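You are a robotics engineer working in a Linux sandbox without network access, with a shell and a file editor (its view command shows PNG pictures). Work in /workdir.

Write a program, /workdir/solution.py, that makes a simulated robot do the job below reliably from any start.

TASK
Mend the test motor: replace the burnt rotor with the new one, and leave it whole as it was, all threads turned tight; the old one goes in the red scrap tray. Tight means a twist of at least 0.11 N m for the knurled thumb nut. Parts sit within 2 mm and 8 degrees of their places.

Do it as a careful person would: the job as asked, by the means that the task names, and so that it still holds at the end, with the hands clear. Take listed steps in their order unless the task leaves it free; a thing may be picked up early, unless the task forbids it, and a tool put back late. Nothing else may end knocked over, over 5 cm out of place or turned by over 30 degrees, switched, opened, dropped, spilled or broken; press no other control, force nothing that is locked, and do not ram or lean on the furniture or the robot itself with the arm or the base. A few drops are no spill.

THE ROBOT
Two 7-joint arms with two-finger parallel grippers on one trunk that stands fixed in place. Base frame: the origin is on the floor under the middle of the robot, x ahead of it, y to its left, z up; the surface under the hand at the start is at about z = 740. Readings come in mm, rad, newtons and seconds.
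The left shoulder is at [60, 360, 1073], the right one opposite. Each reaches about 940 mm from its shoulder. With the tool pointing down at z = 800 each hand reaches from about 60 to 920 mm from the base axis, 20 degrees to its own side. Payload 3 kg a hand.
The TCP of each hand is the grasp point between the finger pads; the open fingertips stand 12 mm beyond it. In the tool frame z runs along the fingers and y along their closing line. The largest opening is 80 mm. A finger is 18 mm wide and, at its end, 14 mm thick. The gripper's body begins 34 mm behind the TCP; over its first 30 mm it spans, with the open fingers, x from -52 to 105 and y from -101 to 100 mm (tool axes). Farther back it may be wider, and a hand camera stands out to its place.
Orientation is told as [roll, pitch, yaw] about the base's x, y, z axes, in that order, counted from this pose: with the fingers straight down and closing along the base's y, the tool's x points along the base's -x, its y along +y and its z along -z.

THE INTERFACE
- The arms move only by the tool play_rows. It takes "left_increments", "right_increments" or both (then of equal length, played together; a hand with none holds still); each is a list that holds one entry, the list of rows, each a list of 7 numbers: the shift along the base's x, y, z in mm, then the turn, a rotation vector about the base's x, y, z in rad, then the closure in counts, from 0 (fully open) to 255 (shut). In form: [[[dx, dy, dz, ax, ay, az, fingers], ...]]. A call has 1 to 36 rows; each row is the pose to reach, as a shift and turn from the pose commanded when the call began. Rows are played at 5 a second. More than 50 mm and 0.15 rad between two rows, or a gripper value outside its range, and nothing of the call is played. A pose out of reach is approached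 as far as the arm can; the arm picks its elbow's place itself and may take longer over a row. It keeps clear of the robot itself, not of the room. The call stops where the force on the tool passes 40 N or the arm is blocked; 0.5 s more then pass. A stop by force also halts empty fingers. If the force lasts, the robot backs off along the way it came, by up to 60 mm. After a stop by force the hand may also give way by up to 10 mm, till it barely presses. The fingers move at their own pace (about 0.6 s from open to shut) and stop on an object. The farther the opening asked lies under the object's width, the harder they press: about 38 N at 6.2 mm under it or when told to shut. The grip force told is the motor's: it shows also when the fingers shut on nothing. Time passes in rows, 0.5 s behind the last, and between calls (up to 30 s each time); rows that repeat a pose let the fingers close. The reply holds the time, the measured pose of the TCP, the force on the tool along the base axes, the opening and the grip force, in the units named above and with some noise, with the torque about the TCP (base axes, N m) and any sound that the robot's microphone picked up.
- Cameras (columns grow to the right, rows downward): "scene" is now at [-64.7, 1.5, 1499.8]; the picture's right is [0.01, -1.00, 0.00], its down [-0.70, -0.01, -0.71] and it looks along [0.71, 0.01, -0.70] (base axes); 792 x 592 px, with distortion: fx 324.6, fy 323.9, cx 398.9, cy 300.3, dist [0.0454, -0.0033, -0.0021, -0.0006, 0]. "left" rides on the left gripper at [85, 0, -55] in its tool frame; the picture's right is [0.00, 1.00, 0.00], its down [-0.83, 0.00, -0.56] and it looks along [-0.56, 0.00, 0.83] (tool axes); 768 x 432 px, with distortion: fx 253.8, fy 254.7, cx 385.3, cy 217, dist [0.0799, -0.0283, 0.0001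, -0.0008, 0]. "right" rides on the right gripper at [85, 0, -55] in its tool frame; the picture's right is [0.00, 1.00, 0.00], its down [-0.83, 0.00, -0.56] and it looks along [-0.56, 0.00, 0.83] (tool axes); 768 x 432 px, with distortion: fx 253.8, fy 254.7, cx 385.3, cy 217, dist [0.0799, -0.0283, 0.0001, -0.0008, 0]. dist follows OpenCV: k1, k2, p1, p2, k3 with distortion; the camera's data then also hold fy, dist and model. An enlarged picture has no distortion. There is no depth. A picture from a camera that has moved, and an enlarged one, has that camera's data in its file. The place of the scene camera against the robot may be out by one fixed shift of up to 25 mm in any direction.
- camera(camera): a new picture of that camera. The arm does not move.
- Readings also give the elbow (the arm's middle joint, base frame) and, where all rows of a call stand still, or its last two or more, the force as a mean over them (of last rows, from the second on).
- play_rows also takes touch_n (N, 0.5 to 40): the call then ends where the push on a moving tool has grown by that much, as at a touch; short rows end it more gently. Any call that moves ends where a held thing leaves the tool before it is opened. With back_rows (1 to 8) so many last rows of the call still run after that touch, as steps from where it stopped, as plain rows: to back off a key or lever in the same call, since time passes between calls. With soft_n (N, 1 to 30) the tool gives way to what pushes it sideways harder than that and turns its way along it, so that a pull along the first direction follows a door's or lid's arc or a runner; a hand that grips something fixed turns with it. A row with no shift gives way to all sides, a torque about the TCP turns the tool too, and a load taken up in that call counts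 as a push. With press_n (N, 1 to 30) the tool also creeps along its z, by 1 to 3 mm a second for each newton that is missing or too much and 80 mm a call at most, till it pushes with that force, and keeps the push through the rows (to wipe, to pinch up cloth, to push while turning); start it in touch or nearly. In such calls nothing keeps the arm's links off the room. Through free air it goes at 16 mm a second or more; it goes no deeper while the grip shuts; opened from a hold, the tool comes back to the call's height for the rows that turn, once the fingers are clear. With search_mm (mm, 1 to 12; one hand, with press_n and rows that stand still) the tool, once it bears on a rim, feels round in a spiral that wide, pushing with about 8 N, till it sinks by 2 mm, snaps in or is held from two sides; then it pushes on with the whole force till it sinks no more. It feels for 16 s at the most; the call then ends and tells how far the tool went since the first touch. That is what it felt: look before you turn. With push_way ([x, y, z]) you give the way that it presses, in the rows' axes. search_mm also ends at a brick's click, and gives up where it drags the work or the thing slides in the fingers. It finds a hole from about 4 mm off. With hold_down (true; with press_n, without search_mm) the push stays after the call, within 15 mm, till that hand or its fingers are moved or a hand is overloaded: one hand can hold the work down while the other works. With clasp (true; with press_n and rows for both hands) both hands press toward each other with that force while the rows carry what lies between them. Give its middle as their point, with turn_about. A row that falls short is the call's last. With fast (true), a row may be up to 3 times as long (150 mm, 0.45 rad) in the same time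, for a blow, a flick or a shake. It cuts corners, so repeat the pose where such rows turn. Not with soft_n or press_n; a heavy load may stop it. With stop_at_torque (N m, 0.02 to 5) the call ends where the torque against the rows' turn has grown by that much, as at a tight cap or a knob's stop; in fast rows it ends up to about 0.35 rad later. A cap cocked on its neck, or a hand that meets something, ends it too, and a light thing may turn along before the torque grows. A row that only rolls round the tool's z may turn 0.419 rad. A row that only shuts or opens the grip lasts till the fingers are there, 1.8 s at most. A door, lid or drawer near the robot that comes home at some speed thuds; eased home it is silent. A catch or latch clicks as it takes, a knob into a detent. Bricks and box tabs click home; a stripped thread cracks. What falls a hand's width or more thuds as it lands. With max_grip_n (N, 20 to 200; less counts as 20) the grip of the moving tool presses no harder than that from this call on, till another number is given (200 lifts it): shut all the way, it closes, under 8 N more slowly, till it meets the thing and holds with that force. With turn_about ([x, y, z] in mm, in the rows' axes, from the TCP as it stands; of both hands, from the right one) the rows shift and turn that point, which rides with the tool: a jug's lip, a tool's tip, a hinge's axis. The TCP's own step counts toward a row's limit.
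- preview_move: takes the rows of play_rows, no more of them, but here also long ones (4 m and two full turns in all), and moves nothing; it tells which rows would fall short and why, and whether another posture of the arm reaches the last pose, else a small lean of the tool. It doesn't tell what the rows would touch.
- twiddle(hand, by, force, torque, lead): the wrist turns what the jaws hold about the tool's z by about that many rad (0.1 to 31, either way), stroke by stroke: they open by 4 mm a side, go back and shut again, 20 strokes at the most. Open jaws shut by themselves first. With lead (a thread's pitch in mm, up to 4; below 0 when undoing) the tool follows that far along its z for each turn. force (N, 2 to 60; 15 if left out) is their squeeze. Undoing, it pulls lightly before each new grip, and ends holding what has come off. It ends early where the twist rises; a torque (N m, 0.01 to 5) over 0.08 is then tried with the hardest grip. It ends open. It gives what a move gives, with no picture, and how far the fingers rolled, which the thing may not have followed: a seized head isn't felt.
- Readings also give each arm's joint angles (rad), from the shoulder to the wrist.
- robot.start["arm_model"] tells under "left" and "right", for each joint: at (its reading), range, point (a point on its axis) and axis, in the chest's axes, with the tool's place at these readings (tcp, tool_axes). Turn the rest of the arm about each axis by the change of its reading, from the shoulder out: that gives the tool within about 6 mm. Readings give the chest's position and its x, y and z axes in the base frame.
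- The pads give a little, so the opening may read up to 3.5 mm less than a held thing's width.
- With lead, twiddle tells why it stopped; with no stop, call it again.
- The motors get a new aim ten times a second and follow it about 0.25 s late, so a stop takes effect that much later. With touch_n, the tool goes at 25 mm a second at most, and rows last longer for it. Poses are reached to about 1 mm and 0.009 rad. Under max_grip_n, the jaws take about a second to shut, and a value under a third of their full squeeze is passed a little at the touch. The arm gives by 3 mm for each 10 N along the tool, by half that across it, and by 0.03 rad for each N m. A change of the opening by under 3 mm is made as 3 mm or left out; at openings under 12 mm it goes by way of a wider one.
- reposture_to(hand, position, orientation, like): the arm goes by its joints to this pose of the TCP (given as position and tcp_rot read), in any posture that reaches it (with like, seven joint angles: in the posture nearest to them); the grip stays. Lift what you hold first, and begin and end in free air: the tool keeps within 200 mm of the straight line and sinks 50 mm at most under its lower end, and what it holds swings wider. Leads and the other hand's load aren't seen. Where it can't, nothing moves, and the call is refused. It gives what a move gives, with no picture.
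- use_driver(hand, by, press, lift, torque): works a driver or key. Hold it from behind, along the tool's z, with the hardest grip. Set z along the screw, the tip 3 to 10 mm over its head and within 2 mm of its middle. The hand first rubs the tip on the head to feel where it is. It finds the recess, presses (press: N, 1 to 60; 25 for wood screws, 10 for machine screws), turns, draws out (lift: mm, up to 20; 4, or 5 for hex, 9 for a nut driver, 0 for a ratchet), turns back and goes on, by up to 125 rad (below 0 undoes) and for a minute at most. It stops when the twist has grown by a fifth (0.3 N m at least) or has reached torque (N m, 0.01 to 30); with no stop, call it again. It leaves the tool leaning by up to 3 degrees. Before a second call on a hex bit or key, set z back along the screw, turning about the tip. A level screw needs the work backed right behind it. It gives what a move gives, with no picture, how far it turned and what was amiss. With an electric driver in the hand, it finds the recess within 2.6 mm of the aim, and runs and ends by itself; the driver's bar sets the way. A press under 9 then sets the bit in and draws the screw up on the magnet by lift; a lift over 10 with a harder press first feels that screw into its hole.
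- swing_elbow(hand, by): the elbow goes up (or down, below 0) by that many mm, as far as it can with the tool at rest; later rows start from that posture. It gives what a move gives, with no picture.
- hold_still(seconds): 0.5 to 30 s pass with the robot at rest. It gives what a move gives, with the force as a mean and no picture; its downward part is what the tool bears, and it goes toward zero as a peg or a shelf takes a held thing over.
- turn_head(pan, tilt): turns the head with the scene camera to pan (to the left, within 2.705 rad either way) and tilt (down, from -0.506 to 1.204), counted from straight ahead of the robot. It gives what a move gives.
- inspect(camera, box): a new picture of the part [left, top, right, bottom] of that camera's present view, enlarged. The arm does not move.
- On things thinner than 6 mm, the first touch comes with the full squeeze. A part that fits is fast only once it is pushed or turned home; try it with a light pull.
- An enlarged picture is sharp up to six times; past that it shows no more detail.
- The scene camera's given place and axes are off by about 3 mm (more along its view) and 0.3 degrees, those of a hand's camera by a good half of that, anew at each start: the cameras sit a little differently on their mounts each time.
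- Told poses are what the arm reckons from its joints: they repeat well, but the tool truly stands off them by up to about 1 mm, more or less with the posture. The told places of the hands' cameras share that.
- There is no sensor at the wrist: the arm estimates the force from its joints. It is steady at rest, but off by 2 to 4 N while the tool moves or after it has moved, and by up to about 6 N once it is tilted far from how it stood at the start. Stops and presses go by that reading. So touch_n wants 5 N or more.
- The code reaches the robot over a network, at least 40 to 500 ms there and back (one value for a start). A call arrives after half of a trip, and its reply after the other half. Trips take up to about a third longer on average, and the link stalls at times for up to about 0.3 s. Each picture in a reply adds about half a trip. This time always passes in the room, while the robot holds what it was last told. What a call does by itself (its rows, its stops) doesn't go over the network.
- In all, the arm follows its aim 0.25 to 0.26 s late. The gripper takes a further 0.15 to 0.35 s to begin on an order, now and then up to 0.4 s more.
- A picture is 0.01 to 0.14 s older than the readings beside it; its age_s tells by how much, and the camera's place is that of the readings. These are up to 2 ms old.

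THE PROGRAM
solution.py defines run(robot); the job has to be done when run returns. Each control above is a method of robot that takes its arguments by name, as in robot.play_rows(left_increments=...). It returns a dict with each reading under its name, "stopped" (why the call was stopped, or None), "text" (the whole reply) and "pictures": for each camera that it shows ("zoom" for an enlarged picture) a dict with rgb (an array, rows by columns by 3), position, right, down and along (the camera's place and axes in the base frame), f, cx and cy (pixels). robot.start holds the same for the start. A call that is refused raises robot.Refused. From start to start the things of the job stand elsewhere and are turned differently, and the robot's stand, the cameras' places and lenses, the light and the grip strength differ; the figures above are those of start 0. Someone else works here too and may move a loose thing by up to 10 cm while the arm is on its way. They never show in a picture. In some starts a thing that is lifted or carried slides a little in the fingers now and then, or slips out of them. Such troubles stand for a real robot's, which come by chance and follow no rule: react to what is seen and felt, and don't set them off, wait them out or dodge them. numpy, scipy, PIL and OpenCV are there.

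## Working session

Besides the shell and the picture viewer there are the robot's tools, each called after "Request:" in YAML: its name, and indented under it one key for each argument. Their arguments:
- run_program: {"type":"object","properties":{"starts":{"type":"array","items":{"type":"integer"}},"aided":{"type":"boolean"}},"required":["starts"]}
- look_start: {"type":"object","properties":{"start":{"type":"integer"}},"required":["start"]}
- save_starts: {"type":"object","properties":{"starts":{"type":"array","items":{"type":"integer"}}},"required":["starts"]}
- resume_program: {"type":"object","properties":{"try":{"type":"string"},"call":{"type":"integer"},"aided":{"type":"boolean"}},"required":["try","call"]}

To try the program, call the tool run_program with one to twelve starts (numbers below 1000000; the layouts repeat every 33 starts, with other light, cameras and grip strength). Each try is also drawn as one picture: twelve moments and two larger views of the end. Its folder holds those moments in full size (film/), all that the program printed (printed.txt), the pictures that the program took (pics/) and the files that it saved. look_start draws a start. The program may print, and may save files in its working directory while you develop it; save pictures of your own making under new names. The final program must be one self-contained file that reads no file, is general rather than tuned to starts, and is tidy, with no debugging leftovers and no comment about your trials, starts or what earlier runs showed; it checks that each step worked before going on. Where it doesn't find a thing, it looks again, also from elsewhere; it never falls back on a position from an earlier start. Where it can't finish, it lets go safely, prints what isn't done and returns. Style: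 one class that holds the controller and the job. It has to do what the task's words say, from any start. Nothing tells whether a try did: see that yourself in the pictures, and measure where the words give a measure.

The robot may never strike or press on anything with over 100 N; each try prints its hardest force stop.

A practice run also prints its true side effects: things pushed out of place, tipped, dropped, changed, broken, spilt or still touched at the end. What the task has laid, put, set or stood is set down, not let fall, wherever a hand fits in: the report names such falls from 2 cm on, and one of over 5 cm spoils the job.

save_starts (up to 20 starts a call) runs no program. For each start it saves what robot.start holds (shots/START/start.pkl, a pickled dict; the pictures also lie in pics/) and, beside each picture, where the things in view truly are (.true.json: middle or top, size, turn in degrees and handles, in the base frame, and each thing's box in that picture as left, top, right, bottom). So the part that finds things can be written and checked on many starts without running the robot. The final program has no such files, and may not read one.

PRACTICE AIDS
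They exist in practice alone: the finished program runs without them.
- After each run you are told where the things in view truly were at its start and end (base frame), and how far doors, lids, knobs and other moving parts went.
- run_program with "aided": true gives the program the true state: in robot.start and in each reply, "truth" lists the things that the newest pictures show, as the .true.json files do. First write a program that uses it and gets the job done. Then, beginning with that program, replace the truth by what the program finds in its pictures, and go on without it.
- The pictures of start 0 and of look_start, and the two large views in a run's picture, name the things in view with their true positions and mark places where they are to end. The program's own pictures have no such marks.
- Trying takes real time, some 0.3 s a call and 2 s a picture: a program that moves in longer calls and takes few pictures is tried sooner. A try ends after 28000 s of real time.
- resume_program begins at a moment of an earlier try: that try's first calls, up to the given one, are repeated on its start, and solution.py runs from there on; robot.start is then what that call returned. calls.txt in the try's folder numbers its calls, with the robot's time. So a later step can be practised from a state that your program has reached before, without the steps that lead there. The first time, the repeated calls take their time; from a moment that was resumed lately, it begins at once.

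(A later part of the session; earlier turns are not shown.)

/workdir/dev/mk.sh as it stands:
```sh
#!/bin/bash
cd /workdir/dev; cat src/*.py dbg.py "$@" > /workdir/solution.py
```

```bash
cd /workdir/dev; sed -n 300,600p src/e_handle.py
```

```text
            self.see_motor(view)
            p, R = self.seat(load.name)
            axes = tool[1] @ load.pose[1].T
            if kind(load.name) == "nut":
                askew = np.hypot(*load.pose[0][:2]) > 2.5 or abs(axes[2, 2]) < 0.992
                tool = compose((p, axes), load.pose)
            else:
                tool = compose((p, R if load.name == "bridge" else turn(swing(axes[:, 2], UP)) @ axes), load.pose)
                askew = self.rate(hand, stacked([tool]), load.width + 8)[0][0] < 0
            if askew:
                raise RuntimeError("the %s sits askew in the fingers" % load.name)
        self.move(hand, raised(tool, lift), 12.0)
        return tool

    def enter(self, hand, tool):
        """Lowers the held part slowly past the rim of its seat, and returns the tool's pose with the part seated.
        A part that stands on the rim is lifted off it, since sliding it would drag the stator along."""
        name = self.held[hand].name
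        rim = RIMS[kind(name)]
        for nudge in NUDGES:
            tool = p, R = self.line_up(hand, tool)
            aim = p + nudge @ unit(R.T[:2] * (1, 1, 0)), R
            if self.feel(hand, raised(aim, rim + 3)) < 3 and self.feel(hand, raised(aim, rim - 7), 1.0) < 3:
                return aim
            self.move(hand, raised(self.aim[hand], 8))
        self.move(hand, raised(tool, LIFTS[kind(name)][0]), 12.0)
        raise RuntimeError("the %s does not go in" % name)

    def press(self, hand, tool, force):
        """Presses the held part down; if it sinks no more and stays well over the pose, feels round for the way in."""
        for _ in range(4):
            before = self.pose(hand)[0][2]
            self.rows(hand, [self.row(hand)] * 10, press_n=force, push_way=[0, 0, -1])
            if self.pose(hand)[0][2] < tool[0][2] + 3:
                return
            if self.pose(hand)[0][2] > before - 1:
                break
        self.rows(hand, [self.row(hand)] * 3, press_n=force, push_way=[0, 0, -1], search_mm=3)

    def install(self, name):
        """Puts the rotor or the bridge in its seat."""
        if self.height(name) > 1.5:
            hand = self.take_to_fit(name)
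            load = self.held[hand]
            tool = self.enter(hand, self.bring(hand, [self.seat(name)], LIFTS[kind(name)][0]).tool)
            if name == "bridge" or self.feel(hand, raised(tool, 3)) > 3:
                self.press(hand, raised(tool, 1), 8)
            self.things[name] = self.seat(name)
            self.release(hand, load.width + 12)
            self.look(hand, name)
        if self.height(name) > 1.5:
            raise RuntimeError("the %s has not gone home" % name)

    def skew(self, hand, name):
        """Sees by what angle the stator stands turned on the frame."""
        view = self.picture(hand, raised(self.things["motor"], 90)[0], 115)
        self.see_motor(view)
        p, R = self.things["motor"]
        scene = self.scene("motor") + [(SHAPES["frame"], p, R)]
        trials = [fit([view], scene, SHAPES[name], (p, turn(UP * yaw) @ R), (1, 1, 0.3, 0.001, 0.001, 0.15))
                  for yaw in np.arange(-3, 4) * 0.2]
        return rotvec(max(trials, key=lambda trial: trial[1])[0][1] @ R.T)[2]

    def straighten(self, name):
        """Turns the stator, which is loose on the frame, back if it has been dragged round."""
        height, opening = 76.5, 62
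        tools = [compose(self.things["motor"], (UP * height, upright(yaw))) for yaw in (QUARTER, -QUARTER)]
        hand = max(HANDS, key=lambda hand: (self.rate_with_ways(hand, stacked(tools), opening)[0].max() > 0,
                                            hand == self.working))
        self.take_turn(hand)
        self.opening[hand] = opening
        tools.sort(key=lambda tool: -np.trace(tool[1].T @ self.aim[hand][1]))
        R = tools[self.travel(hand, *[raised(tool, 75) for tool in tools])][1]
        skew = self.skew(hand, name)
        for _ in range(3):
            if abs(skew) < 0.075:
                return
            p = raised(self.things["motor"], height)[0]
            turned = p, turn(UP * skew) @ R
            self.move(hand, raised(turned, 45))
            if self.feel(hand, turned, 5.0) < 3:
                self.jaws(hand, 0)
                self.move(hand, (p, R))
            self.release(hand, opening)
            self.move(hand, raised((p, R), 75))
            skew = self.skew(hand, name)
        if abs(skew) > 0.14:
            raise RuntimeError("the %s stands turned" % name)

    def clear_away(self, name):
        """Gets a part off the motor and its base, and out of the tray."""
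        if np.linalg.norm((self.things[name][0] - self.things["motor"][0])[:2]) < 70 or self.in_tray(name):
            spots = next(self.stages(name, [(HANDS, np.max)], self.things[name][0]))
            self.put_aside(self.take(name, leaned(name, spots), GRIPS[kind(name)]))

    def in_tray(self, name):
        return (np.abs(compose(inverse(self.things["tray"]), self.things[name])[0]) < (60, 75, 35)).all()

    def tray_poses(self, name):
        return [compose(self.things["tray"], (level(yaw) * 6 + UP * (3 + foot(SHAPES[name], LYING)), turn(UP * yaw) @ LYING))
                for yaw in np.arange(12) * np.pi / 6]

    def scrap(self, name):
        """Lays a rotor in the tray. One that has only fallen in is laid anew, if it can be gripped; one that has
        fallen to the far side is handed over by way of the motor."""
        goals, grips = leaned(name, self.tray_poses(name)), GRIPS[kind(name)]
        if self.in_tray(name) and (name in self.laid or self.plan(name, goals, grips).mark <= 2):
            return
        if (not any(self.picks(hand, name, grip) for hand in self.able(name, goals, grips[:1]) for grip in grips)
                and len(self.able(name, [self.seat(name)], grips[:1])) == len(HANDS)):
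            self.install(name)
        hand = self.take(name, goals, grips)
        self.bring(hand, goals, 70)
        old = self.things["tray"]
        pose, quality = fit([self.picture(hand)], self.scene("tray"), SHAPES["tray"], old, (5, 5, 0.5, 0.003, 0.003, 0.1), 8)
        if quality < 0.25:
            self.lose("tray", old)
        self.things["tray"] = pose
        self.set_down(hand, self.tray_poses(name))
        if not self.in_tray(name):
            raise RuntimeError("the %s is not in the tray" % name)

    # ---- The nuts

    def wound_wrist(self, hand, way):
        """The wrist's angle at the start of a stroke; way 1 tightens and -1 undoes."""
        arm = self.arms[hand]
        return arm["middle"] - way * STROKE / 2 * np.sign(arm["axis"][6] @ arm["tool"][:, 2])

    def wound(self, hand, name, way):
        """The tool's pose at the start of a stroke."""
        p = raised(self.seat(name), TURNING)[0]
        q = self.postures(hand, p[None], DOWN[None])[0][0]
        return p, upright((self.wound_wrist(hand, way) - q[6]) * self.miss(hand, q, p, DOWN)[1][6, 5])

    def straddle(self, name, way):
        """Sets a hand's open fingers round a nut that is on its stud, and returns the hand."""
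        hand = self.plan(name, [self.things[name]], GRIPS["nut"][:1]).hand
        if not hand:
            raise RuntimeError("no hand reaches the %s" % name)
        self.take_turn(hand)
        self.opening[hand] = 27
        self.travel(hand, raised(self.wound(hand, name, way), 45))
        self.look(hand, name)
        tool = raised(self.wound(hand, name, way), max(way * LEAD, 0))
        self.move(hand, raised(tool, 15))
        if self.feel(hand, tool) > 3:
            self.release(hand, 27)
            self.lose(name, self.things[name], "could not be gripped")
        return hand

    @staticmethod
    def screw_rows(angle, axis, pivot=np.zeros(3)):
        """The shifts and turns that follow the thread by an angle about a point so far from the TCP."""
        spins = np.outer(np.linspace(0, angle, int(abs(angle) / 0.405) + 2), axis)
        return pivot - turn(spins) @ pivot + spins * LEAD / STROKE, spins

    def twist(self, hand, name, angle, pivot=np.zeros(3), **options):
        """Shuts the fingers on a nut and turns it."""
        self.opening[hand] = 0
        rows = [self.row(hand, *row) for row in zip(*self.screw_rows(angle, self.aim[hand][1][:, 2], pivot))]
        if self.rows(hand, rows + rows[-1:] * 3, **options) or abs(self.width(hand) - GRIPS["nut"][0].width) > 4.5:
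            self.release(hand, 27)
            raise RuntimeError("the %s could not be turned" % name)
        self.turned[name] = np.clip(self.turned[name] + angle, 0, TURNS + 4)

    def stroke(self, hand, name, angle):
        """Turns a nut, lets go and turns back a little higher; returns the twist with which the nut held against it."""
        self.twist(hand, name, angle)
        loaded = self.state[hand + "_wrist_torque"][2]
        self.opening[hand] = 27
        self.rows(hand, [self.row(hand)] * 3)
        twist = loaded - self.state[hand + "_wrist_torque"][2]
        shifts, spins = self.screw_rows(-angle, self.aim[hand][1][:, 2])
        rows = [self.row(hand, shift + UP * 3, spin) for shift, spin in zip(shifts, spins)]
        if self.rows(hand, rows + [self.row(hand, shifts[-1], spins[-1])]):
            self.release(hand, 27)
            raise RuntimeError("the fingers have caught on something by the %s" % name)
        return twist

    def tighten(self, hand, name):
        """Turns a nut down by long strokes, then by short ones until the fingers slip on it.
        The twist is read with some scatter: returns whether it was tight three times at the thread's end."""
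        tight = 0
        for number in range(45):
            angle = np.clip(TURNS - 2.5 - self.turned[name], 1.2 - 0.13 * (number % 4), STROKE)
            tight += self.stroke(hand, name, angle) > TIGHT and self.turned[name] > TURNS - 0.5
            if tight >= 3 and self.turned[name] > TURNS + 3.5:
                return True
        return False

    def unscrew(self, name):
        if self.height(name) == np.inf:
            self.turned[name] = 0.0
            return self.clear_away(name)
        hand = self.straddle(name, -1)
        for _ in range(int(min(self.turned[name], TURNS) / STROKE)):
            self.stroke(hand, name, -STROKE)
        self.move(hand, raised(self.aim[hand], 1.5))
        stopped = self.call("twiddle", hand=hand, by=-31, lead=-PITCH, force=30)
        self.reset_aim(hand)
        if "come off" not in (stopped or ""):
            self.release(hand, 27)
            raise RuntimeError("the %s has not come off" % name)
        self.opening[hand] = self.turned[name] = 0.0
        self.take_on(hand, name, GRIPS["nut"][0])
        self.move(hand, raised(self.aim[hand], 15), 10.0)
        self.put_aside(hand)

    def start_thread(self, name):
        """Sets a nut on its stud and gives it the first turn under a light push."""
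        hand = self.take_to_fit(name)
        load = self.held[hand]
        tool = raised(self.wound(hand, name, 1), load.pose[0][2] - TURNING)
        self.travel(hand, raised(tool, LIFTS["nut"][0]))
        tool = self.line_up(hand, tool)
        self.press(hand, raised(tool, THREAD), 5)
        self.held[hand], self.things[name], self.turned[name] = None, raised(self.seat(name), THREAD - LEAD), 0.0
        self.twist(hand, name, STROKE, tool[1] @ inverse(load.pose)[0] * [1, 1, 0], press_n=5)
        self.move(hand, raised(self.aim[hand], 1.5))
        self.release(hand, 27)

    def screw_on(self, name):
        if self.height(name) > THREAD + 3:
            self.start_thread(name)
        hand = self.straddle(name, 1)
        tight = self.tighten(hand, name)
        self.things[name] = self.seat(name)
        self.release(hand, 27)
        self.look(hand, name)
        if self.height(name) > 3:
            self.unscrew(name)
        if self.height(name) > 3 or not tight:
            raise RuntimeError("the %s is not tight on the bridge" % name)

    # ---- The job

    def tidy_up(self):
        """Gets ready for a step: everything is found and the hands are empty."""
        for hand in HANDS:
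            if not self.held[hand] and self.opening[hand] < 20:
                self.jaws(hand, max(self.width(hand) + 12, 30))
        self.find_missing()
        for hand in HANDS:
            if self.held[hand]:
                self.put_aside(hand)

    def attempt(self, action, *arguments):
        try:
            action(*arguments)
            return True
        except (RuntimeError, self.robot.Refused) as fault:
            print("Trouble:", fault)
            return False

    def withdraw(self, hand):
        if self.held[hand]:
            self.attempt(self.put_aside, hand)
        self.travel(hand, REST_POSE[hand])

    def mend(self):
        steps = [("take off", self.unscrew, nut) for nut in NUTS]
        steps += [("take off", self.clear_away, "bridge"), ("scrap", self.scrap, "burnt rotor"),
                  ("put in", self.install, "new rotor"), ("put on", self.install, "bridge"),
                  ("straighten", self.straighten, "stator")]
        steps += [("tighten", self.screw_on, nut) for nut in NUTS]
        for hand in HANDS:
            self.attempt(self.rise, hand)
        faults = 0
        while steps and faults < 8:
            if self.attempt(self.tidy_up) and self.attempt(*steps[0][1:]):
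                steps, faults = steps[1:], 0
            else:
                faults += 1
        for hand in sorted(HANDS, key=lambda hand: hand != self.working):
            self.attempt(self.withdraw, hand)
        if steps:
            print("Not done:", ", ".join("%s the %s" % (deed, name) for deed, _, name in steps))
        else:
            print("The motor is mended.")


def run(robot):
    MotorRepair(robot).mend()
```

```bash
cd /workdir/dev; export OMP_NUM_THREADS=1; ./mk.sh; (python fake.py $(seq 0 16) > /tmp/f1.txt 2>&1 &) ; python fake.py $(seq 17 32) > /tmp/f2.txt 2>&1; sleep 20; cat /tmp/f1.txt /tmp/f2.txt | cut -c1-200
```

```text
== start 0
The motor is mended.
    0 OK sim 588 cpu 11 pics 41 slips 0 worst (0.5, 'right nut', 537.0)
== start 1
The motor is mended.
    1 OK sim 602 cpu 9 pics 40 slips 0 worst (0.3, 'right nut', 109.0)
== start 2
   !! touch right holder -1.4 [ 757.4 -126.8  761.2] holding new rotor
The motor is mended.
    2 OK sim 584 cpu 10 pics 41 slips 0 worst (-1.4, 'holder', 240.8)
== start 3
The motor is mended.
    3 OK sim 614 cpu 16 pics 40 slips 0 worst (-0.1, 'right nut', 499.5)
== start 4
The motor is mended.
    4 OK sim 586 cpu 10 pics 41 slips 0 worst (0.3, 'left nut', 444.0)
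== start 5
The motor is mended.
    5 OK sim 598 cpu 14 pics 40 slips 0 worst (0.2, 'right nut', 571.9)
== start 6
The motor is mended.
    6 OK sim 623 cpu 12 pics 41 slips 0 worst (0.3, 'motor', 305.6)
== start 7
The motor is mended.
    7 OK sim 606 cpu 10 pics 40 slips 0 worst (0.4, 'right nut', 492.5)
== start 8
The motor is mended.
    8 OK sim 608 cpu 13 pics 40 slips 0 worst (0.2, 'right nut', 559.8)
== start 9
The motor is mended.
    9 OK sim 578 cpu 11 pics 41 slips 0 worst (-0.1, 'right nut', 527.3)
== start 10
The motor is mended.
    10 OK sim 612 cpu 11 pics 40 slips 0 worst (0.4, 'right nut', 497.9)
== start 11
The motor is mended.
    11 OK sim 593 cpu 12 pics 40 slips 0 worst (0.5, 'left nut', 450.2)
== start 12
The motor is mended.
    12 OK sim 567 cpu 9 pics 37 slips 0 worst (0.0, 'left nut', 385.8)
== start 13
The motor is mended.
    13 OK sim 589 cpu 12 pics 41 slips 0 worst (0.4, 'left nut', 407.9)
== start 14
The motor is mended.
    14 OK sim 614 cpu 14 pics 41 slips 0 worst (0.4, 'right nut', 500.8)
== start 15
The motor is mended.
    15 OK sim 610 cpu 11 pics 40 slips 0 worst (0.3, 'right nut', 562.7)
== start 16
The motor is mended.
    16 OK sim 625 cpu 12 pics 41 slips 0 worst (0.2, 'right nut', 574.5)
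== start 17
The motor is mended.
    17 OK sim 589 cpu 12 pics 41 slips 0 worst (-0.0, 'right nut', 538.2)
== start 18
The motor is mended.
    18 OK sim 621 cpu 10 pics 40 slips 0 worst (-0.0, 'right nut', 508.3)
== start 19
The motor is mended.
    19 OK sim 616 cpu 14 pics 40 slips 0 worst (0.0, 'right nut', 503.2)
== start 20
   !! touch right motor -1.2 [719.8  23.7 809.1] holding None
The motor is mended.
    20 OK sim 624 cpu 33 pics 44 slips 0 worst (-0.8, 'motor', 275.8)
== start 21
The motor is mended.
    21 OK sim 583 cpu 11 pics 40 slips 0 worst (0.2, 'right nut', 531.9)
== start 22
The motor is mended.
    22 OK sim 608 cpu 13 pics 41 slips 0 worst (0.2, 'left nut', 465.6)
== start 23
The motor is mended.
    23 OK sim 586 cpu 9 pics 40 slips 0 worst (0.3, 'left nut', 395.8)
== start 24
The motor is mended.
    24 OK sim 622 cpu 12 pics 40 slips 0 worst (0.3, 'left nut', 443.9)
== start 25
The motor is mended.
    25 OK sim 572 cpu 9 pics 37 slips 0 worst (0.4, 'left nut', 21.0)
== start 26
The motor is mended.
    26 OK sim 590 cpu 9 pics 40 slips 0 worst (-0.0, 'left nut', 20.2)
== start 27
The motor is mended.
    27 OK sim 585 cpu 9 pics 40 slips 0 worst (0.0, 'left nut', 403.8)
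== start 28
The motor is mended.
    28 OK sim 567 cpu 9 pics 37 slips 0 worst (0.4, 'left nut', 385.5)
== start 29
The motor is mended.
    29 OK sim 588 cpu 9 pics 40 slips 0 worst (0.2, 'left nut', 406.9)
== start 30
   !! touch right holder -3.3 [ 689.4 -127.7  756.4] holding new rotor
The motor is mended.
    30 OK sim 588 cpu 12 pics 41 slips 0 worst (-3.3, 'holder', 247.9)
== start 31
The motor is mended.
    31 OK sim 604 cpu 13 pics 40 slips 0 worst (0.1, 'right nut', 555.7)
== start 32
   !! touch left leaflet -3.0 [677.5  93.9 763.3] holding new rotor
   !! touch left leaflet -5.6 [677.5  93.9 793.3] holding new rotor
The motor is mended.
    32 OK sim 684 cpu 31 pics 47 slips 0 worst (-5.6, 'leaflet', 322.7)
```

```bash
cd /workdir/dev; export OMP_NUM_THREADS=1; sed -n 1,40p fake.py | cut -c1-160; cat dbg.py | cut -c1-180
```

```text
"""kinematic stand-in with ideal sight, to catch logic errors before a run.  fake.py [-s slip_prob] starts..."""
import sys,os,glob,pickle,time,numpy as np
sys.path.insert(0,'/workdir/dev'); import viz
src=''.join(open(f).read() for f in sorted(glob.glob('/workdir/dev/src/*.py')))
exec(compile(src,'/tmp/all.py','exec')); open('/tmp/all.py','w').write(src)
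np.set_printoptions(precision=1,suppress=True,linewidth=200)
def layout(s):
    T=viz.truth(s)
    for f in ('sl','sr'):
        fn=f'/workdir/runs/014_start{s}/{f}'
        if os.path.exists(fn+'.pkl'): T.update({t['name']:t for t in viz.load(fn)['truth'] if 'centre' in t})
    W={'table':(UP*740,EYE)}
    def pr(n): t=T[n]; return np.array([*t['centre'][:2],740.]),turn(UP*np.radians(t['yaw']-90))
    p,R=pr('leaflet'); W['leaflet']=(p+R@[96,0,0],R); W['tray']=pr('red scrap tray'); W['motor']=pr('motor frame')
    W['holder']=pr('rotor holder') if 'rotor holder' in T else (np.array([950,-400,740.]),EYE)
    for n in SEATS: W[n]=compose(W['motor'],(np.array(SEATS[n],float),EYE))
    t=T['new rotor']; ax=level(np.radians(t['yaw']+90)); ax[2]=np.sin(np.radians(t['tilt']-90)); ax=unit(ax)*(1 if s%33 in (0,9,20,31,32) else -1)*FLIPS
    W['new rotor']=squared('new rotor',(np.array(t['centre'])-ax*6+UP*.3,np.column_stack([UP,np.cross(ax,UP),ax])))
    return W
FLIPS=1
class Loose(MotorRepair):
    def joint_room(self,hand,q):
        low,high=self.arms[hand]['range'].T
        return np.minimum(np.minimum(q-low,high-q).min(-1),np.minimum(q[...,3]-.45,q[...,5]-.1))
class Fake:
    class Refused(Exception): pass
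    def __init__(s,start,slip,seed):
        s.start=viz.start(start); s.st={k:v for k,v in s.start.items() if k not in('pictures','arm_model')}; s.st['text']=''; s.st['stopped']=None
        s.m=Loose(s); s.m.state=s.st; s.W=layout(start); s.hold={}; s.slip=slip; s.rng=np.random.default_rng(seed); s.worst=(99,''); s.pics=0; s.gap={n:0. for n
    def out(s,stopped=None): s.st['stopped']=stopped; return dict(s.st)
    def setp(s,h,p,R,q):
        s.st[h+'_position']=list(map(float,np.round(p,1))); s.st[h+'_tcp_rot']=list(map(float,np.round(Rotation.from_matrix(R@DOWN).as_euler('xyz'),3))); s.st[h
        if h in s.hold and s.hold[h][0] not in s.gap: s.W[s.hold[h][0]]=compose((p,R),s.hold[h][1])
    def seat(s,n): return compose(s.W['motor'],(np.array(SEATS[n],float),EYE))
    def jaws(s,h,w):
        tool=s.m.pose(h)
        if h in s.hold:
            n,_,width=s.hold[h]
            if w>width: del s.hold[h]; s.drop(n) if not any(v[0]==n for v in s.hold.values()) else 0
            else: w=width


# ======== DEBUG WRAPPER (not part of the final program) ========
import pickle, time, inspect as _insp
np.set_printoptions(precision=2, suppress=True, linewidth=200)
_LOG = open('log.txt', 'w', buffering=1)
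_S = SimpleNamespace(t=0.0, truth={}, nfit=0, ncall=0, npic=0, rgb=None)
def log(*a): print(*a, file=_LOG)
class _Rob:
    def __init__(s, robot): s.r = robot; s.start = robot.start; s.Refused = robot.Refused
    def __getattr__(s, control):
        def f(**k):
            try: l = getattr(s.r, control)(**k)
            except s.r.Refused as e: log('  REFUSED', control, e); raise
            _S.ncall += 1
            if control in ('camera', 'inspect'):
                _S.npic += 1; _S.truth = [t for t in l.get('truth', []) if 'centre' in t]
                _S.rgb = list(l['pictures'].values())[0]['rgb']
                return l
            _S.t = l['t']
            with open('log.pkl', 'ab') as g: pickle.dump((_S.ncall, control, k, {a: b for a, b in l.items() if a != 'pictures'}), g)
            h = k.get('hand') or ('left' if 'left_increments' in k else 'right')
            ex = [x[:170] for x in l['text'].split('\n') if not x.startswith(('left_', 'right_', 't:', 'chest', 'head', 'stops so far')) and 'joints allow' not in x]
            who = [fr.function for fr in _insp.stack(0)[2:8] if fr.function not in ('rows', 'play', 'move', 'attempt', 'mend', 'run', 'f', '<module>')][:2]
            n = len(k[h + '_increments'][0]) if h + '_increments' in k else control
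            log('  #%d %.1f %s %s %s' % (_S.ncall, l['t'], '<'.join(who), h[0], n), l[h + '_position'], l[h + '_tcp_rot'], 'F', l[h + '_wrist_force'], 'w', l[h + '_gripper_width'],
            return l
        return f
_fit = fit
def _who(): return next(f.function for f in _insp.stack(0)[2:] if f.function[0] != '<')
_TN = {'whole': 'motor frame', 'motor': 'motor frame', 'tray': 'red scrap tray', 'holder': 'rotor holder', 'bridge': 'bearing bridge', 'left nut': 'knurled thumb nut', 'right nut':
_TC = {'rotor': 6.1, 'bridge': -14.5, 'nut': 0, 'motor': 58, 'whole': 58, 'tray': 20, 'holder': 8}
def fit(views, scene, shape, pose, spread, reach=4.0, axes=EYE):
    res, q = _fit(views, scene, shape, pose, spread, reach, axes)
    name = next((n for n in SHAPES if SHAPES[n] is shape), 'motor' if shape.radius > 60 else 'pads')
    if name == 'pads': return res, q
    _S.nfit += 1
    c = res[0] + res[1][:, 2] * _TC.get(kind(name), 0)
    T = [t for t in _S.truth if t['name'] == _TN.get(name, name)]
    T = min(T, key=lambda t: np.linalg.norm(t['centre'] - c)) if T else None
    log('  fit%d %s %s q %.2f' % (_S.nfit, _who(), name, q), 'at', res[0].round(1), 'z', res[1][:, 2], 'moved', (res[0] - pose[0]).round(1), rotvec(res[1] @ pose[1].T).round(3),
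        *(('ERR', (c - T['centre']).round(1), 'tilt', T.get('tilt')) if T else ()))
    def lite(sc): return [(next((n for n in SHAPES if SHAPES[n] is s), s), p, R) for s, p, R in sc]
    vs = [{**{k: v for k, v in vars(w).items() if k not in ('rgb', 'shares')}} for w in views]
    with open('fits.pkl', 'ab') as g:
        pickle.dump(dict(n=_S.nfit, name=name, who=_who(), views=vs, scene=lite(scene), shape=lite([(shape, 0, 0)])[0][0], pose=pose, spread=spread, reach=reach, axes=axes, res=res
    return res, q
class Dbg(MotorRepair):
    def picture(self, hand, point=None, size=0.0):
        v = super().picture(hand, point, size)
        v.file = 'v%03d.png' % _S.npic; v.mat = self.cameras[hand].mat; v.hand = hand
        cv2.imwrite(v.file, _S.rgb[:, :, ::-1]); log('  #%d pic %s' % (_S.ncall, v.file))
        return v
    def attempt(self, action, *a):
        if action.__name__ not in ('tidy_up', 'rise'): log('== %.1f' % _S.t, action.__name__, *a, 'cpu %.0f' % time.process_time())
        try:
            action(*a); return True
        except (RuntimeError, self.robot.Refused) as fault:
            print('Trouble at %.0f:' % _S.t, fault); log('!! TROUBLE', fault); return False
    def stroke(self, hand, name, angle):
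        t = super().stroke(hand, name, angle); log('  twist %.2f after %.1f sum %.1f' % (t, angle, self.turned[name])); return t
    def calibrate(self, hand):
        super().calibrate(hand); c = self.cameras[hand]; log('  mount', hand, c.mount[0] - c.told[0])
    def pick(self, hand, name, grip):
        log(' pick', hand, name, 'cost %.1f' % grip.cost, grip.pose[0], grip.pose[1][:, 2]); return super().pick(hand, name, grip)
def run(robot):
    try: Dbg(_Rob(robot)).mend()
    finally: print('sim t', _S.t, 'calls', _S.ncall, 'pics', _S.npic, 'cpu %.0f' % time.process_time())
def _skew(self, hand, name):
    a = MotorRepair.skew(self, hand, name); log('  skew %.1f' % np.degrees(a), 'true', [t['yaw'] for t in _S.truth if 'stator' in t['name']]); return a
Dbg.skew = _skew
```

```bash
cd /workdir/dev; export OMP_NUM_THREADS=1; (nohup python fake.py -s 0.02 -r 11 $(seq 0 32) > /tmp/fs1.txt 2>&1 &); sed -n '/__main__/,$p' fake.py | cut -c1-200 | head -30; tail -12 fake.py | cut -c1-220
```

```text
if __name__=='__main__':
    a=sys.argv[1:]; slip=0; V='-v' in a; a=[x for x in a if x!='-v']; seed=0
    if '-s' in a: i=a.index('-s'); slip=float(a[i+1]); del a[i:i+2]
    if '-f' in a: a.remove('-f'); FLIPS=-1
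    if '-r' in a: i=a.index('-r'); seed=int(a[i+1]); del a[i:i+2]
    for st in map(int,a or range(33)):
        F=Fake(st,slip,st+100*seed); T0=time.time(); print('== start',st); Blind(F).mend()
        ok=all(np.linalg.norm(F.W[n][0]-F.seat(n)[0])<1 for n in SEATS if n!='burnt rotor')
        print('   ',st,'OK' if ok else 'FAILED','sim',round(F.st['t']),'cpu',round(time.time()-T0),'pics',F.pics,'slips',F.slips,'worst',F.worst,flush=True)
    if n!='motor' and not visible(views,n): print('   !! hidden',n); return pose,0
    return (p+F.rng.normal(0,.25,3),R),.6
def search(views,scene,shape,*a): n=named(shape); return [F.W[n]] if visible(views,n) else []
if __name__=='__main__':
    a=sys.argv[1:]; slip=0; V='-v' in a; a=[x for x in a if x!='-v']; seed=0
    if '-s' in a: i=a.index('-s'); slip=float(a[i+1]); del a[i:i+2]
    if '-f' in a: a.remove('-f'); FLIPS=-1
    if '-r' in a: i=a.index('-r'); seed=int(a[i+1]); del a[i:i+2]
    for st in map(int,a or range(33)):
        F=Fake(st,slip,st+100*seed); T0=time.time(); print('== start',st); Blind(F).mend()
        ok=all(np.linalg.norm(F.W[n][0]-F.seat(n)[0])<1 for n in SEATS if n!='burnt rotor')
        print('   ',st,'OK' if ok else 'FAILED','sim',round(F.st['t']),'cpu',round(time.time()-T0),'pics',F.pics,'slips',F.slips,'worst',F.worst,flush=True)
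```

Request:
run_program:
  starts: [132,133,134,135,136,137,138,139,140,141,142,143]
  aided: true

```text
start 132: the program ran to its end; ended at 834 s after 343 calls; force stops 0; side effects: none; picture: runs/036_start132/film.png
truly, at the start (base frame, mm): motor frame middle [720.0, -120.0, 798.0], turned 90.0 degrees; field stator middle [720.0, -120.0, 793.0], turned 90.0 degrees; new rotor middle [621.0, -62.0, 754.0], turned 28.0 degrees; bearing bridge middle [720.0, -120.0, 827.0], turned 90.0 degrees; knurled thumb nut middle [720.0, -153.0, 848.0], turned 90.0 degrees; knurled thumb nut middle [720.0, -87.0, 848.0], turned 90.0 degrees; burnt rotor middle [720.0, -120.0, 798.0], turned 90.0 degrees; red scrap tray top [720.0, 105.0, 743.0], turned 90.0 degrees; rotor holder middle [720.0, -300.0, 748.0], turned 90.0 degrees; leaflet middle [474.0, -123.0, 873.0], turned 91.0 degrees; red scrap tray middle [720.0, 105.0, 760.0], turned 90.0 degrees
truly, at the end (base frame, mm): motor frame middle [720.0, -120.0, 798.0], turned 89.0 degrees; field stator middle [721.0, -121.0, 793.0], turned 88.0 degrees; new rotor middle [720.0, -120.0, 798.0], turned 5.0 degrees; bearing bridge middle [720.0, -121.0, 827.0], turned 89.0 degrees; knurled thumb nut middle [720.0, -153.0, 848.0], turned -51.0 degrees; knurled thumb nut middle [720.0, -87.0, 848.0], turned 103.0 degrees; burnt rotor middle [718.0, 105.0, 758.0], turned 118.0 degrees; red scrap tray top [720.0, 105.0, 743.0], turned 90.0 degrees; rotor holder middle [720.0, -300.0, 748.0], turned 90.0 degrees; leaflet middle [474.0, -123.0, 873.0], turned 91.0 degrees
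Trouble at 587: the right nut is not where it was
Trouble at 619: the right nut has slipped from the fingers
The motor is mended.
sim t 834.2 calls 343 pics 51 cpu 49

start 133: the program ran to its end; ended at 710 s after 332 calls; force stops 0; side effects: none; picture: runs/036_start133/film.png
truly, at the start (base frame, mm): motor frame middle [770.0, -20.0, 798.0], turned 90.0 degrees; field stator middle [770.0, -20.0, 793.0], turned 90.0 degrees; new rotor middle [684.0, -229.0, 754.0], turned -38.0 degrees; bearing bridge middle [770.0, -20.0, 827.0], turned 90.0 degrees; knurled thumb nut middle [770.0, -53.0, 848.0], turned 90.0 degrees; knurled thumb nut middle [770.0, 13.0, 848.0], turned 90.0 degrees; burnt rotor middle [770.0, -20.0, 798.0], turned 90.0 degrees; red scrap tray top [770.0, 205.0, 743.0], turned 90.0 degrees; leaflet middle [519.0, -17.0, 873.0], turned 89.0 degrees; red scrap tray middle [770.0, 205.0, 760.0], turned 90.0 degrees; rotor holder middle [770.0, -200.0, 748.0], turned 90.0 degrees
truly, at the end (base frame, mm): motor frame middle [770.0, -20.0, 798.0], turned 89.0 degrees; field stator middle [770.0, -20.0, 793.0], turned 89.0 degrees; new rotor middle [770.0, -20.0, 798.0], turned 176.0 degrees; bearing bridge middle [770.0, -20.0, 827.0], turned 89.0 degrees; knurled thumb nut middle [770.0, -53.0, 848.0], turned -46.0 degrees; knurled thumb nut middle [770.0, 13.0, 848.0], turned -147.0 degrees; burnt rotor middle [769.0, 205.0, 758.0], turned -180.0 degrees; red scrap tray top [770.0, 205.0, 743.0], turned 90.0 degrees; red scrap tray middle [770.0, 205.0, 760.0], turned 90.0 degrees; rotor holder middle [770.0, -200.0, 748.0], turned 90.0 degrees
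The motor is mended.
sim t 709.9 calls 332 pics 40 cpu 29

start 134: the program ran to its end; ended at 705 s after 329 calls; force stops 0; side effects: none; picture: runs/036_start134/film.png
truly, at the start (base frame, mm): motor frame middle [720.0, -20.0, 798.0], turned 90.0 degrees; field stator middle [720.0, -20.0, 793.0], turned 90.0 degrees; new rotor middle [752.0, -127.0, 755.0], turned -79.0 degrees; bearing bridge middle [720.0, -20.0, 827.0], turned 90.0 degrees; knurled thumb nut middle [720.0, -53.0, 848.0], turned 90.0 degrees; knurled thumb nut middle [720.0, 13.0, 848.0], turned 90.0 degrees; burnt rotor middle [720.0, -20.0, 798.0], turned 90.0 degrees; red scrap tray top [720.0, 205.0, 743.0], turned 90.0 degrees; leaflet middle [478.0, -57.0, 873.0], turned 91.0 degrees; red scrap tray middle [720.0, 205.0, 760.0], turned 90.0 degrees; rotor holder middle [823.0, -112.0, 748.0], turned 99.0 degrees
truly, at the end (base frame, mm): motor frame middle [720.0, -20.0, 798.0], turned 89.0 degrees; field stator middle [721.0, -20.0, 793.0], turned 89.0 degrees; new rotor middle [720.0, -20.0, 798.0], turned -178.0 degrees; bearing bridge middle [720.0, -21.0, 827.0], turned 89.0 degrees; knurled thumb nut middle [720.0, -53.0, 848.0], turned -48.0 degrees; knurled thumb nut middle [720.0, 13.0, 848.0], turned -164.0 degrees; burnt rotor middle [721.0, 205.0, 758.0], turned 117.0 degrees; red scrap tray top [720.0, 205.0, 743.0], turned 90.0 degrees; red scrap tray middle [720.0, 205.0, 760.0], turned 90.0 degrees
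Trouble at 294: the new rotor has slipped from the fingers
The motor is mended.
sim t 705.4 calls 329 pics 42 cpu 37

start 135: the program ran to its end; ended at 775 s after 329 calls; force stops 0; side effects: none; picture: runs/036_start135/film.png
truly, at the start (base frame, mm): motor frame middle [720.0, 30.0, 798.0], turned 90.0 degrees; field stator middle [720.0, 30.0, 793.0], turned 90.0 degrees; new rotor middle [649.0, -158.0, 754.0], turned 171.0 degrees; bearing bridge middle [720.0, 30.0, 827.0], turned 90.0 degrees; knurled thumb nut middle [720.0, -3.0, 848.0], turned 90.0 degrees; knurled thumb nut middle [720.0, 63.0, 848.0], turned 90.0 degrees; burnt rotor middle [720.0, 30.0, 798.0], turned 90.0 degrees; red scrap tray top [720.0, 255.0, 743.0], turned 90.0 degrees; red scrap tray middle [720.0, 255.0, 760.0], turned 90.0 degrees; leaflet middle [479.0, 50.0, 873.0], turned 90.0 degrees; rotor holder middle [720.0, -150.0, 748.0], turned 90.0 degrees
truly, at the end (base frame, mm): motor frame middle [720.0, 30.0, 798.0], turned 90.0 degrees; field stator middle [720.0, 31.0, 793.0], turned 89.0 degrees; new rotor middle [720.0, 30.0, 798.0], turned 152.0 degrees; bearing bridge middle [720.0, 30.0, 827.0], turned 89.0 degrees; knurled thumb nut middle [720.0, -3.0, 848.0], turned -55.0 degrees; knurled thumb nut middle [720.0, 63.0, 848.0], turned -141.0 degrees; burnt rotor middle [722.0, 254.0, 758.0], turned 0.0 degrees; red scrap tray top [720.0, 255.0, 743.0], turned 90.0 degrees; red scrap tray middle [720.0, 255.0, 760.0], turned 90.0 degrees
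The motor is mended.
sim t 774.4 calls 329 pics 40 cpu 34

start 136: the program ran to its end; ended at 707 s after 341 calls; force stops 0; side effects: none; picture: runs/036_start136/film.png
truly, at the start (base frame, mm): motor frame middle [720.0, -20.0, 798.0], turned 90.0 degrees; field stator middle [720.0, -20.0, 793.0], turned 90.0 degrees; new rotor middle [640.0, -121.0, 754.0], turned -108.0 degrees; bearing bridge middle [720.0, -20.0, 827.0], turned 90.0 degrees; knurled thumb nut middle [720.0, -53.0, 848.0], turned 90.0 degrees; knurled thumb nut middle [720.0, 13.0, 848.0], turned 90.0 degrees; burnt rotor middle [720.0, -20.0, 798.0], turned 90.0 degrees; red scrap tray top [720.0, 205.0, 743.0], turned 90.0 degrees; red scrap tray middle [720.0, 205.0, 760.0], turned 90.0 degrees; leaflet middle [476.0, -20.0, 873.0], turned 90.0 degrees; rotor holder middle [720.0, -200.0, 748.0], turned 90.0 degrees
truly, at the end (base frame, mm): motor frame middle [720.0, -20.0, 798.0], turned 89.0 degrees; field stator middle [720.0, -19.0, 793.0], turned 90.0 degrees; new rotor middle [720.0, -20.0, 798.0], turned -161.0 degrees; bearing bridge middle [719.0, -19.0, 827.0], turned 90.0 degrees; knurled thumb nut middle [720.0, -53.0, 848.0], turned -111.0 degrees; knurled thumb nut middle [720.0, 13.0, 848.0], turned -134.0 degrees; burnt rotor middle [715.0, 214.0, 758.0], turned 116.0 degrees; red scrap tray top [720.0, 205.0, 743.0], turned 90.0 degrees; red scrap tray middle [720.0, 205.0, 760.0], turned 90.0 degrees; rotor holder middle [720.0, -200.0, 748.0], turned 90.0 degrees
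Trouble at 264: the burnt rotor is not where it was
The motor is mended.
sim t 707.2 calls 341 pics 44 cpu 36

start 137: the program ran to its end; ended at 763 s after 364 calls; force stops 0; side effects: none; picture: runs/036_start137/film.png
truly, at the start (base frame, mm): motor frame middle [720.0, 80.0, 798.0], turned 90.0 degrees; field stator middle [720.0, 80.0, 793.0], turned 90.0 degrees; new rotor middle [627.0, 58.0, 754.0], turned 124.0 degrees; bearing bridge middle [720.0, 80.0, 827.0], turned 90.0 degrees; knurled thumb nut middle [720.0, 47.0, 848.0], turned 90.0 degrees; knurled thumb nut middle [720.0, 113.0, 848.0], turned 90.0 degrees; burnt rotor middle [720.0, 80.0, 798.0], turned 90.0 degrees; red scrap tray top [720.0, 305.0, 743.0], turned 90.0 degrees; red scrap tray middle [720.0, 305.0, 760.0], turned 90.0 degrees; rotor holder middle [720.0, -100.0, 748.0], turned 90.0 degrees; leaflet middle [476.0, 80.0, 873.0], turned 90.0 degrees
truly, at the end (base frame, mm): motor frame middle [720.0, 80.0, 798.0], turned 89.0 degrees; field stator middle [720.0, 81.0, 793.0], turned 89.0 degrees; new rotor middle [720.0, 80.0, 798.0], turned 130.0 degrees; bearing bridge middle [720.0, 81.0, 827.0], turned 90.0 degrees; knurled thumb nut middle [720.0, 47.0, 848.0], turned -161.0 degrees; knurled thumb nut middle [720.0, 113.0, 848.0], turned -131.0 degrees; burnt rotor middle [725.0, 306.0, 758.0], turned 0.0 degrees; red scrap tray top [720.0, 305.0, 743.0], turned 90.0 degrees; red scrap tray middle [720.0, 305.0, 760.0], turned 90.0 degrees
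The motor is mended.
sim t 763.0 calls 364 pics 41 cpu 34

start 138: the program ran to its end; ended at 742 s after 338 calls; force stops 0; side effects: none; picture: runs/036_start138/film.png
truly, at the start (base frame, mm): motor frame middle [770.0, 30.0, 798.0], turned 90.0 degrees; field stator middle [770.0, 30.0, 793.0], turned 90.0 degrees; new rotor middle [689.0, -64.0, 754.0], turned 75.0 degrees; bearing bridge middle [770.0, 30.0, 827.0], turned 90.0 degrees; knurled thumb nut middle [770.0, -3.0, 848.0], turned 90.0 degrees; knurled thumb nut middle [770.0, 63.0, 848.0], turned 90.0 degrees; burnt rotor middle [770.0, 30.0, 798.0], turned 90.0 degrees; red scrap tray top [770.0, 255.0, 743.0], turned 90.0 degrees; leaflet middle [526.0, 30.0, 873.0], turned 90.0 degrees; red scrap tray middle [770.0, 255.0, 760.0], turned 90.0 degrees; rotor holder middle [770.0, -150.0, 748.0], turned 90.0 degrees
truly, at the end (base frame, mm): motor frame middle [770.0, 30.0, 798.0], turned 89.0 degrees; field stator middle [769.0, 30.0, 793.0], turned 90.0 degrees; new rotor middle [770.0, 30.0, 798.0], turned 151.0 degrees; bearing bridge middle [770.0, 31.0, 827.0], turned 89.0 degrees; knurled thumb nut middle [770.0, -3.0, 848.0], turned -107.0 degrees; knurled thumb nut middle [770.0, 63.0, 848.0], turned -138.0 degrees; burnt rotor middle [781.0, 254.0, 758.0], turned 0.0 degrees; red scrap tray top [770.0, 255.0, 743.0], turned 90.0 degrees; red scrap tray middle [770.0, 255.0, 760.0], turned 90.0 degrees
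Trouble at 294: the burnt rotor is not where it was
The motor is mended.
sim t 741.6 calls 338 pics 44 cpu 37

start 139: the program ran to its end; ended at 700 s after 337 calls; force stops 0; side effects: none; picture: runs/036_start139/film.png
truly, at the start (base frame, mm): motor frame middle [720.0, 80.0, 798.0], turned 90.0 degrees; field stator middle [720.0, 80.0, 793.0], turned 90.0 degrees; new rotor middle [689.0, -211.0, 754.0], turned 136.0 degrees; bearing bridge middle [720.0, 80.0, 827.0], turned 90.0 degrees; knurled thumb nut middle [720.0, 47.0, 848.0], turned 90.0 degrees; knurled thumb nut middle [720.0, 113.0, 848.0], turned 90.0 degrees; burnt rotor middle [720.0, 80.0, 798.0], turned 90.0 degrees; red scrap tray top [720.0, 305.0, 743.0], turned 90.0 degrees; rotor holder middle [720.0, -100.0, 748.0], turned 90.0 degrees; leaflet middle [517.0, 63.0, 873.0], turned 89.0 degrees
truly, at the end (base frame, mm): motor frame middle [720.0, 80.0, 798.0], turned 89.0 degrees; field stator middle [721.0, 81.0, 793.0], turned 89.0 degrees; new rotor middle [720.0, 80.0, 798.0], turned 169.0 degrees; bearing bridge middle [720.0, 81.0, 827.0], turned 89.0 degrees; knurled thumb nut middle [720.0, 47.0, 848.0], turned -73.0 degrees; knurled thumb nut middle [720.0, 113.0, 848.0], turned -145.0 degrees; burnt rotor middle [724.0, 306.0, 758.0], turned -1.0 degrees; red scrap tray top [720.0, 305.0, 743.0], turned 90.0 degrees; red scrap tray middle [720.0, 305.0, 760.0], turned 90.0 degrees
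The motor is mended.
sim t 700.3 calls 337 pics 40 cpu 30

start 140: the program ran to its end; ended at 828 s after 375 calls; force stops 0; side effects: none; picture: runs/036_start140/film.png
truly, at the start (base frame, mm): motor frame middle [720.0, 30.0, 798.0], turned 90.0 degrees; field stator middle [720.0, 30.0, 793.0], turned 90.0 degrees; new rotor middle [638.0, -23.0, 754.0], turned -50.0 degrees; bearing bridge middle [720.0, 30.0, 827.0], turned 90.0 degrees; knurled thumb nut middle [720.0, -3.0, 848.0], turned 90.0 degrees; knurled thumb nut middle [720.0, 63.0, 848.0], turned 90.0 degrees; burnt rotor middle [720.0, 30.0, 798.0], turned 90.0 degrees; red scrap tray top [720.0, 255.0, 743.0], turned 90.0 degrees; leaflet middle [470.0, 23.0, 873.0], turned 89.0 degrees; red scrap tray middle [720.0, 255.0, 760.0], turned 90.0 degrees; rotor holder middle [720.0, -150.0, 748.0], turned 90.0 degrees
truly, at the end (base frame, mm): motor frame middle [720.0, 30.0, 798.0], turned 90.0 degrees; field stator middle [720.0, 31.0, 793.0], turned 87.0 degrees; new rotor middle [720.0, 30.0, 798.0], turned 178.0 degrees; bearing bridge middle [720.0, 30.0, 827.0], turned 90.0 degrees; knurled thumb nut middle [720.0, -3.0, 848.0], turned -61.0 degrees; knurled thumb nut middle [720.0, 63.0, 848.0], turned -174.0 degrees; burnt rotor middle [715.0, 256.0, 758.0], turned 180.0 degrees; red scrap tray top [720.0, 255.0, 743.0], turned 90.0 degrees; red scrap tray middle [720.0, 255.0, 760.0], turned 90.0 degrees
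Trouble at 392: the bridge has shifted in the fingers
Trouble at 420: the bridge has shifted in the fingers
The motor is mended.
sim t 827.4 calls 375 pics 53 cpu 37

start 141: the program ran to its end; ended at 693 s after 322 calls; force stops 0; side effects: none; picture: runs/036_start141/film.png
truly, at the start (base frame, mm): motor frame middle [720.0, -70.0, 798.0], turned 90.0 degrees; field stator middle [720.0, -70.0, 793.0], turned 90.0 degrees; new rotor middle [756.0, 47.0, 754.0], turned 57.0 degrees; bearing bridge middle [720.0, -70.0, 827.0], turned 90.0 degrees; knurled thumb nut middle [720.0, -103.0, 848.0], turned 90.0 degrees; knurled thumb nut middle [720.0, -37.0, 848.0], turned 90.0 degrees; burnt rotor middle [720.0, -70.0, 798.0], turned 90.0 degrees; red scrap tray top [720.0, 155.0, 743.0], turned 90.0 degrees; red scrap tray middle [720.0, 155.0, 760.0], turned 90.0 degrees; leaflet middle [505.0, 28.0, 873.0], turned 86.0 degrees; rotor holder middle [720.0, -250.0, 748.0], turned 90.0 degrees
truly, at the end (base frame, mm): motor frame middle [720.0, -70.0, 798.0], turned 89.0 degrees; field stator middle [720.0, -69.0, 793.0], turned 90.0 degrees; new rotor middle [720.0, -70.0, 798.0], turned -63.0 degrees; bearing bridge middle [719.0, -70.0, 827.0], turned 89.0 degrees; knurled thumb nut middle [720.0, -103.0, 848.0], turned -48.0 degrees; knurled thumb nut middle [720.0, -37.0, 848.0], turned -144.0 degrees; burnt rotor middle [721.0, 159.0, 758.0], turned 31.0 degrees; red scrap tray top [720.0, 155.0, 743.0], turned 90.0 degrees; rotor holder middle [720.0, -250.0, 748.0], turned 90.0 degrees
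The motor is mended.
sim t 692.8 calls 322 pics 43 cpu 33

start 142: the program ran to its end; ended at 677 s after 312 calls; force stops 0; side effects: none; picture: runs/036_start142/film.png
truly, at the start (base frame, mm): motor frame middle [770.0, 30.0, 798.0], turned 90.0 degrees; field stator middle [770.0, 30.0, 793.0], turned 90.0 degrees; new rotor middle [886.0, -131.0, 754.0], turned 108.0 degrees; bearing bridge middle [770.0, 30.0, 827.0], turned 90.0 degrees; knurled thumb nut middle [770.0, -3.0, 848.0], turned 90.0 degrees; knurled thumb nut middle [770.0, 63.0, 848.0], turned 90.0 degrees; burnt rotor middle [770.0, 30.0, 798.0], turned 90.0 degrees; red scrap tray top [749.0, 158.0, 743.0], turned 1.0 degrees; leaflet middle [525.0, 38.0, 873.0], turned 92.0 degrees; red scrap tray middle [749.0, 158.0, 760.0], turned 1.0 degrees; rotor holder middle [770.0, -150.0, 748.0], turned 90.0 degrees
truly, at the end (base frame, mm): motor frame middle [770.0, 30.0, 798.0], turned 90.0 degrees; field stator middle [771.0, 31.0, 793.0], turned 91.0 degrees; new rotor middle [770.0, 30.0, 798.0], turned 153.0 degrees; bearing bridge middle [770.0, 31.0, 827.0], turned 89.0 degrees; knurled thumb nut middle [770.0, -3.0, 848.0], turned -103.0 degrees; knurled thumb nut middle [770.0, 63.0, 848.0], turned -129.0 degrees; burnt rotor middle [748.0, 159.0, 758.0], turned -179.0 degrees; red scrap tray top [749.0, 158.0, 743.0], turned 1.0 degrees
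The motor is mended.
sim t 676.7 calls 312 pics 40 cpu 31

start 143: the program ran to its end; ended at 848 s after 339 calls; force stops 0; side effects: none; picture: runs/036_start143/film.png
truly, at the start (base frame, mm): motor frame middle [720.0, -70.0, 798.0], turned 90.0 degrees; field stator middle [720.0, -70.0, 793.0], turned 90.0 degrees; new rotor middle [885.0, -163.0, 754.0], turned 166.0 degrees; bearing bridge middle [720.0, -70.0, 827.0], turned 90.0 degrees; knurled thumb nut middle [720.0, -103.0, 848.0], turned 90.0 degrees; knurled thumb nut middle [720.0, -37.0, 848.0], turned 90.0 degrees; burnt rotor middle [720.0, -70.0, 798.0], turned 90.0 degrees; red scrap tray top [720.0, 155.0, 743.0], turned 90.0 degrees; leaflet middle [472.0, -100.0, 873.0], turned 88.0 degrees; rotor holder middle [720.0, -250.0, 748.0], turned 90.0 degrees; red scrap tray middle [720.0, 155.0, 760.0], turned 90.0 degrees
truly, at the end (base frame, mm): motor frame middle [720.0, -70.0, 798.0], turned 89.0 degrees; field stator middle [720.0, -70.0, 793.0], turned 90.0 degrees; new rotor middle [720.0, -70.0, 798.0], turned -173.0 degrees; bearing bridge middle [720.0, -70.0, 827.0], turned 90.0 degrees; knurled thumb nut middle [720.0, -103.0, 848.0], turned -23.0 degrees; knurled thumb nut middle [720.0, -37.0, 848.0], turned -126.0 degrees; burnt rotor middle [719.0, 155.0, 758.0], turned 117.0 degrees; red scrap tray top [720.0, 155.0, 743.0], turned 90.0 degrees; rotor holder middle [720.0, -250.0, 748.0], turned 90.0 degrees; leaflet middle [472.0, -100.0, 873.0], turned 88.0 degrees
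Trouble at 270: the bridge has slipped from the fingers
Trouble at 306: the burnt rotor has slipped from the fingers
Trouble at 379: the new rotor has slipped from the fingers
The motor is mended.
sim t 848.2 calls 339 pics 46 cpu 51
```

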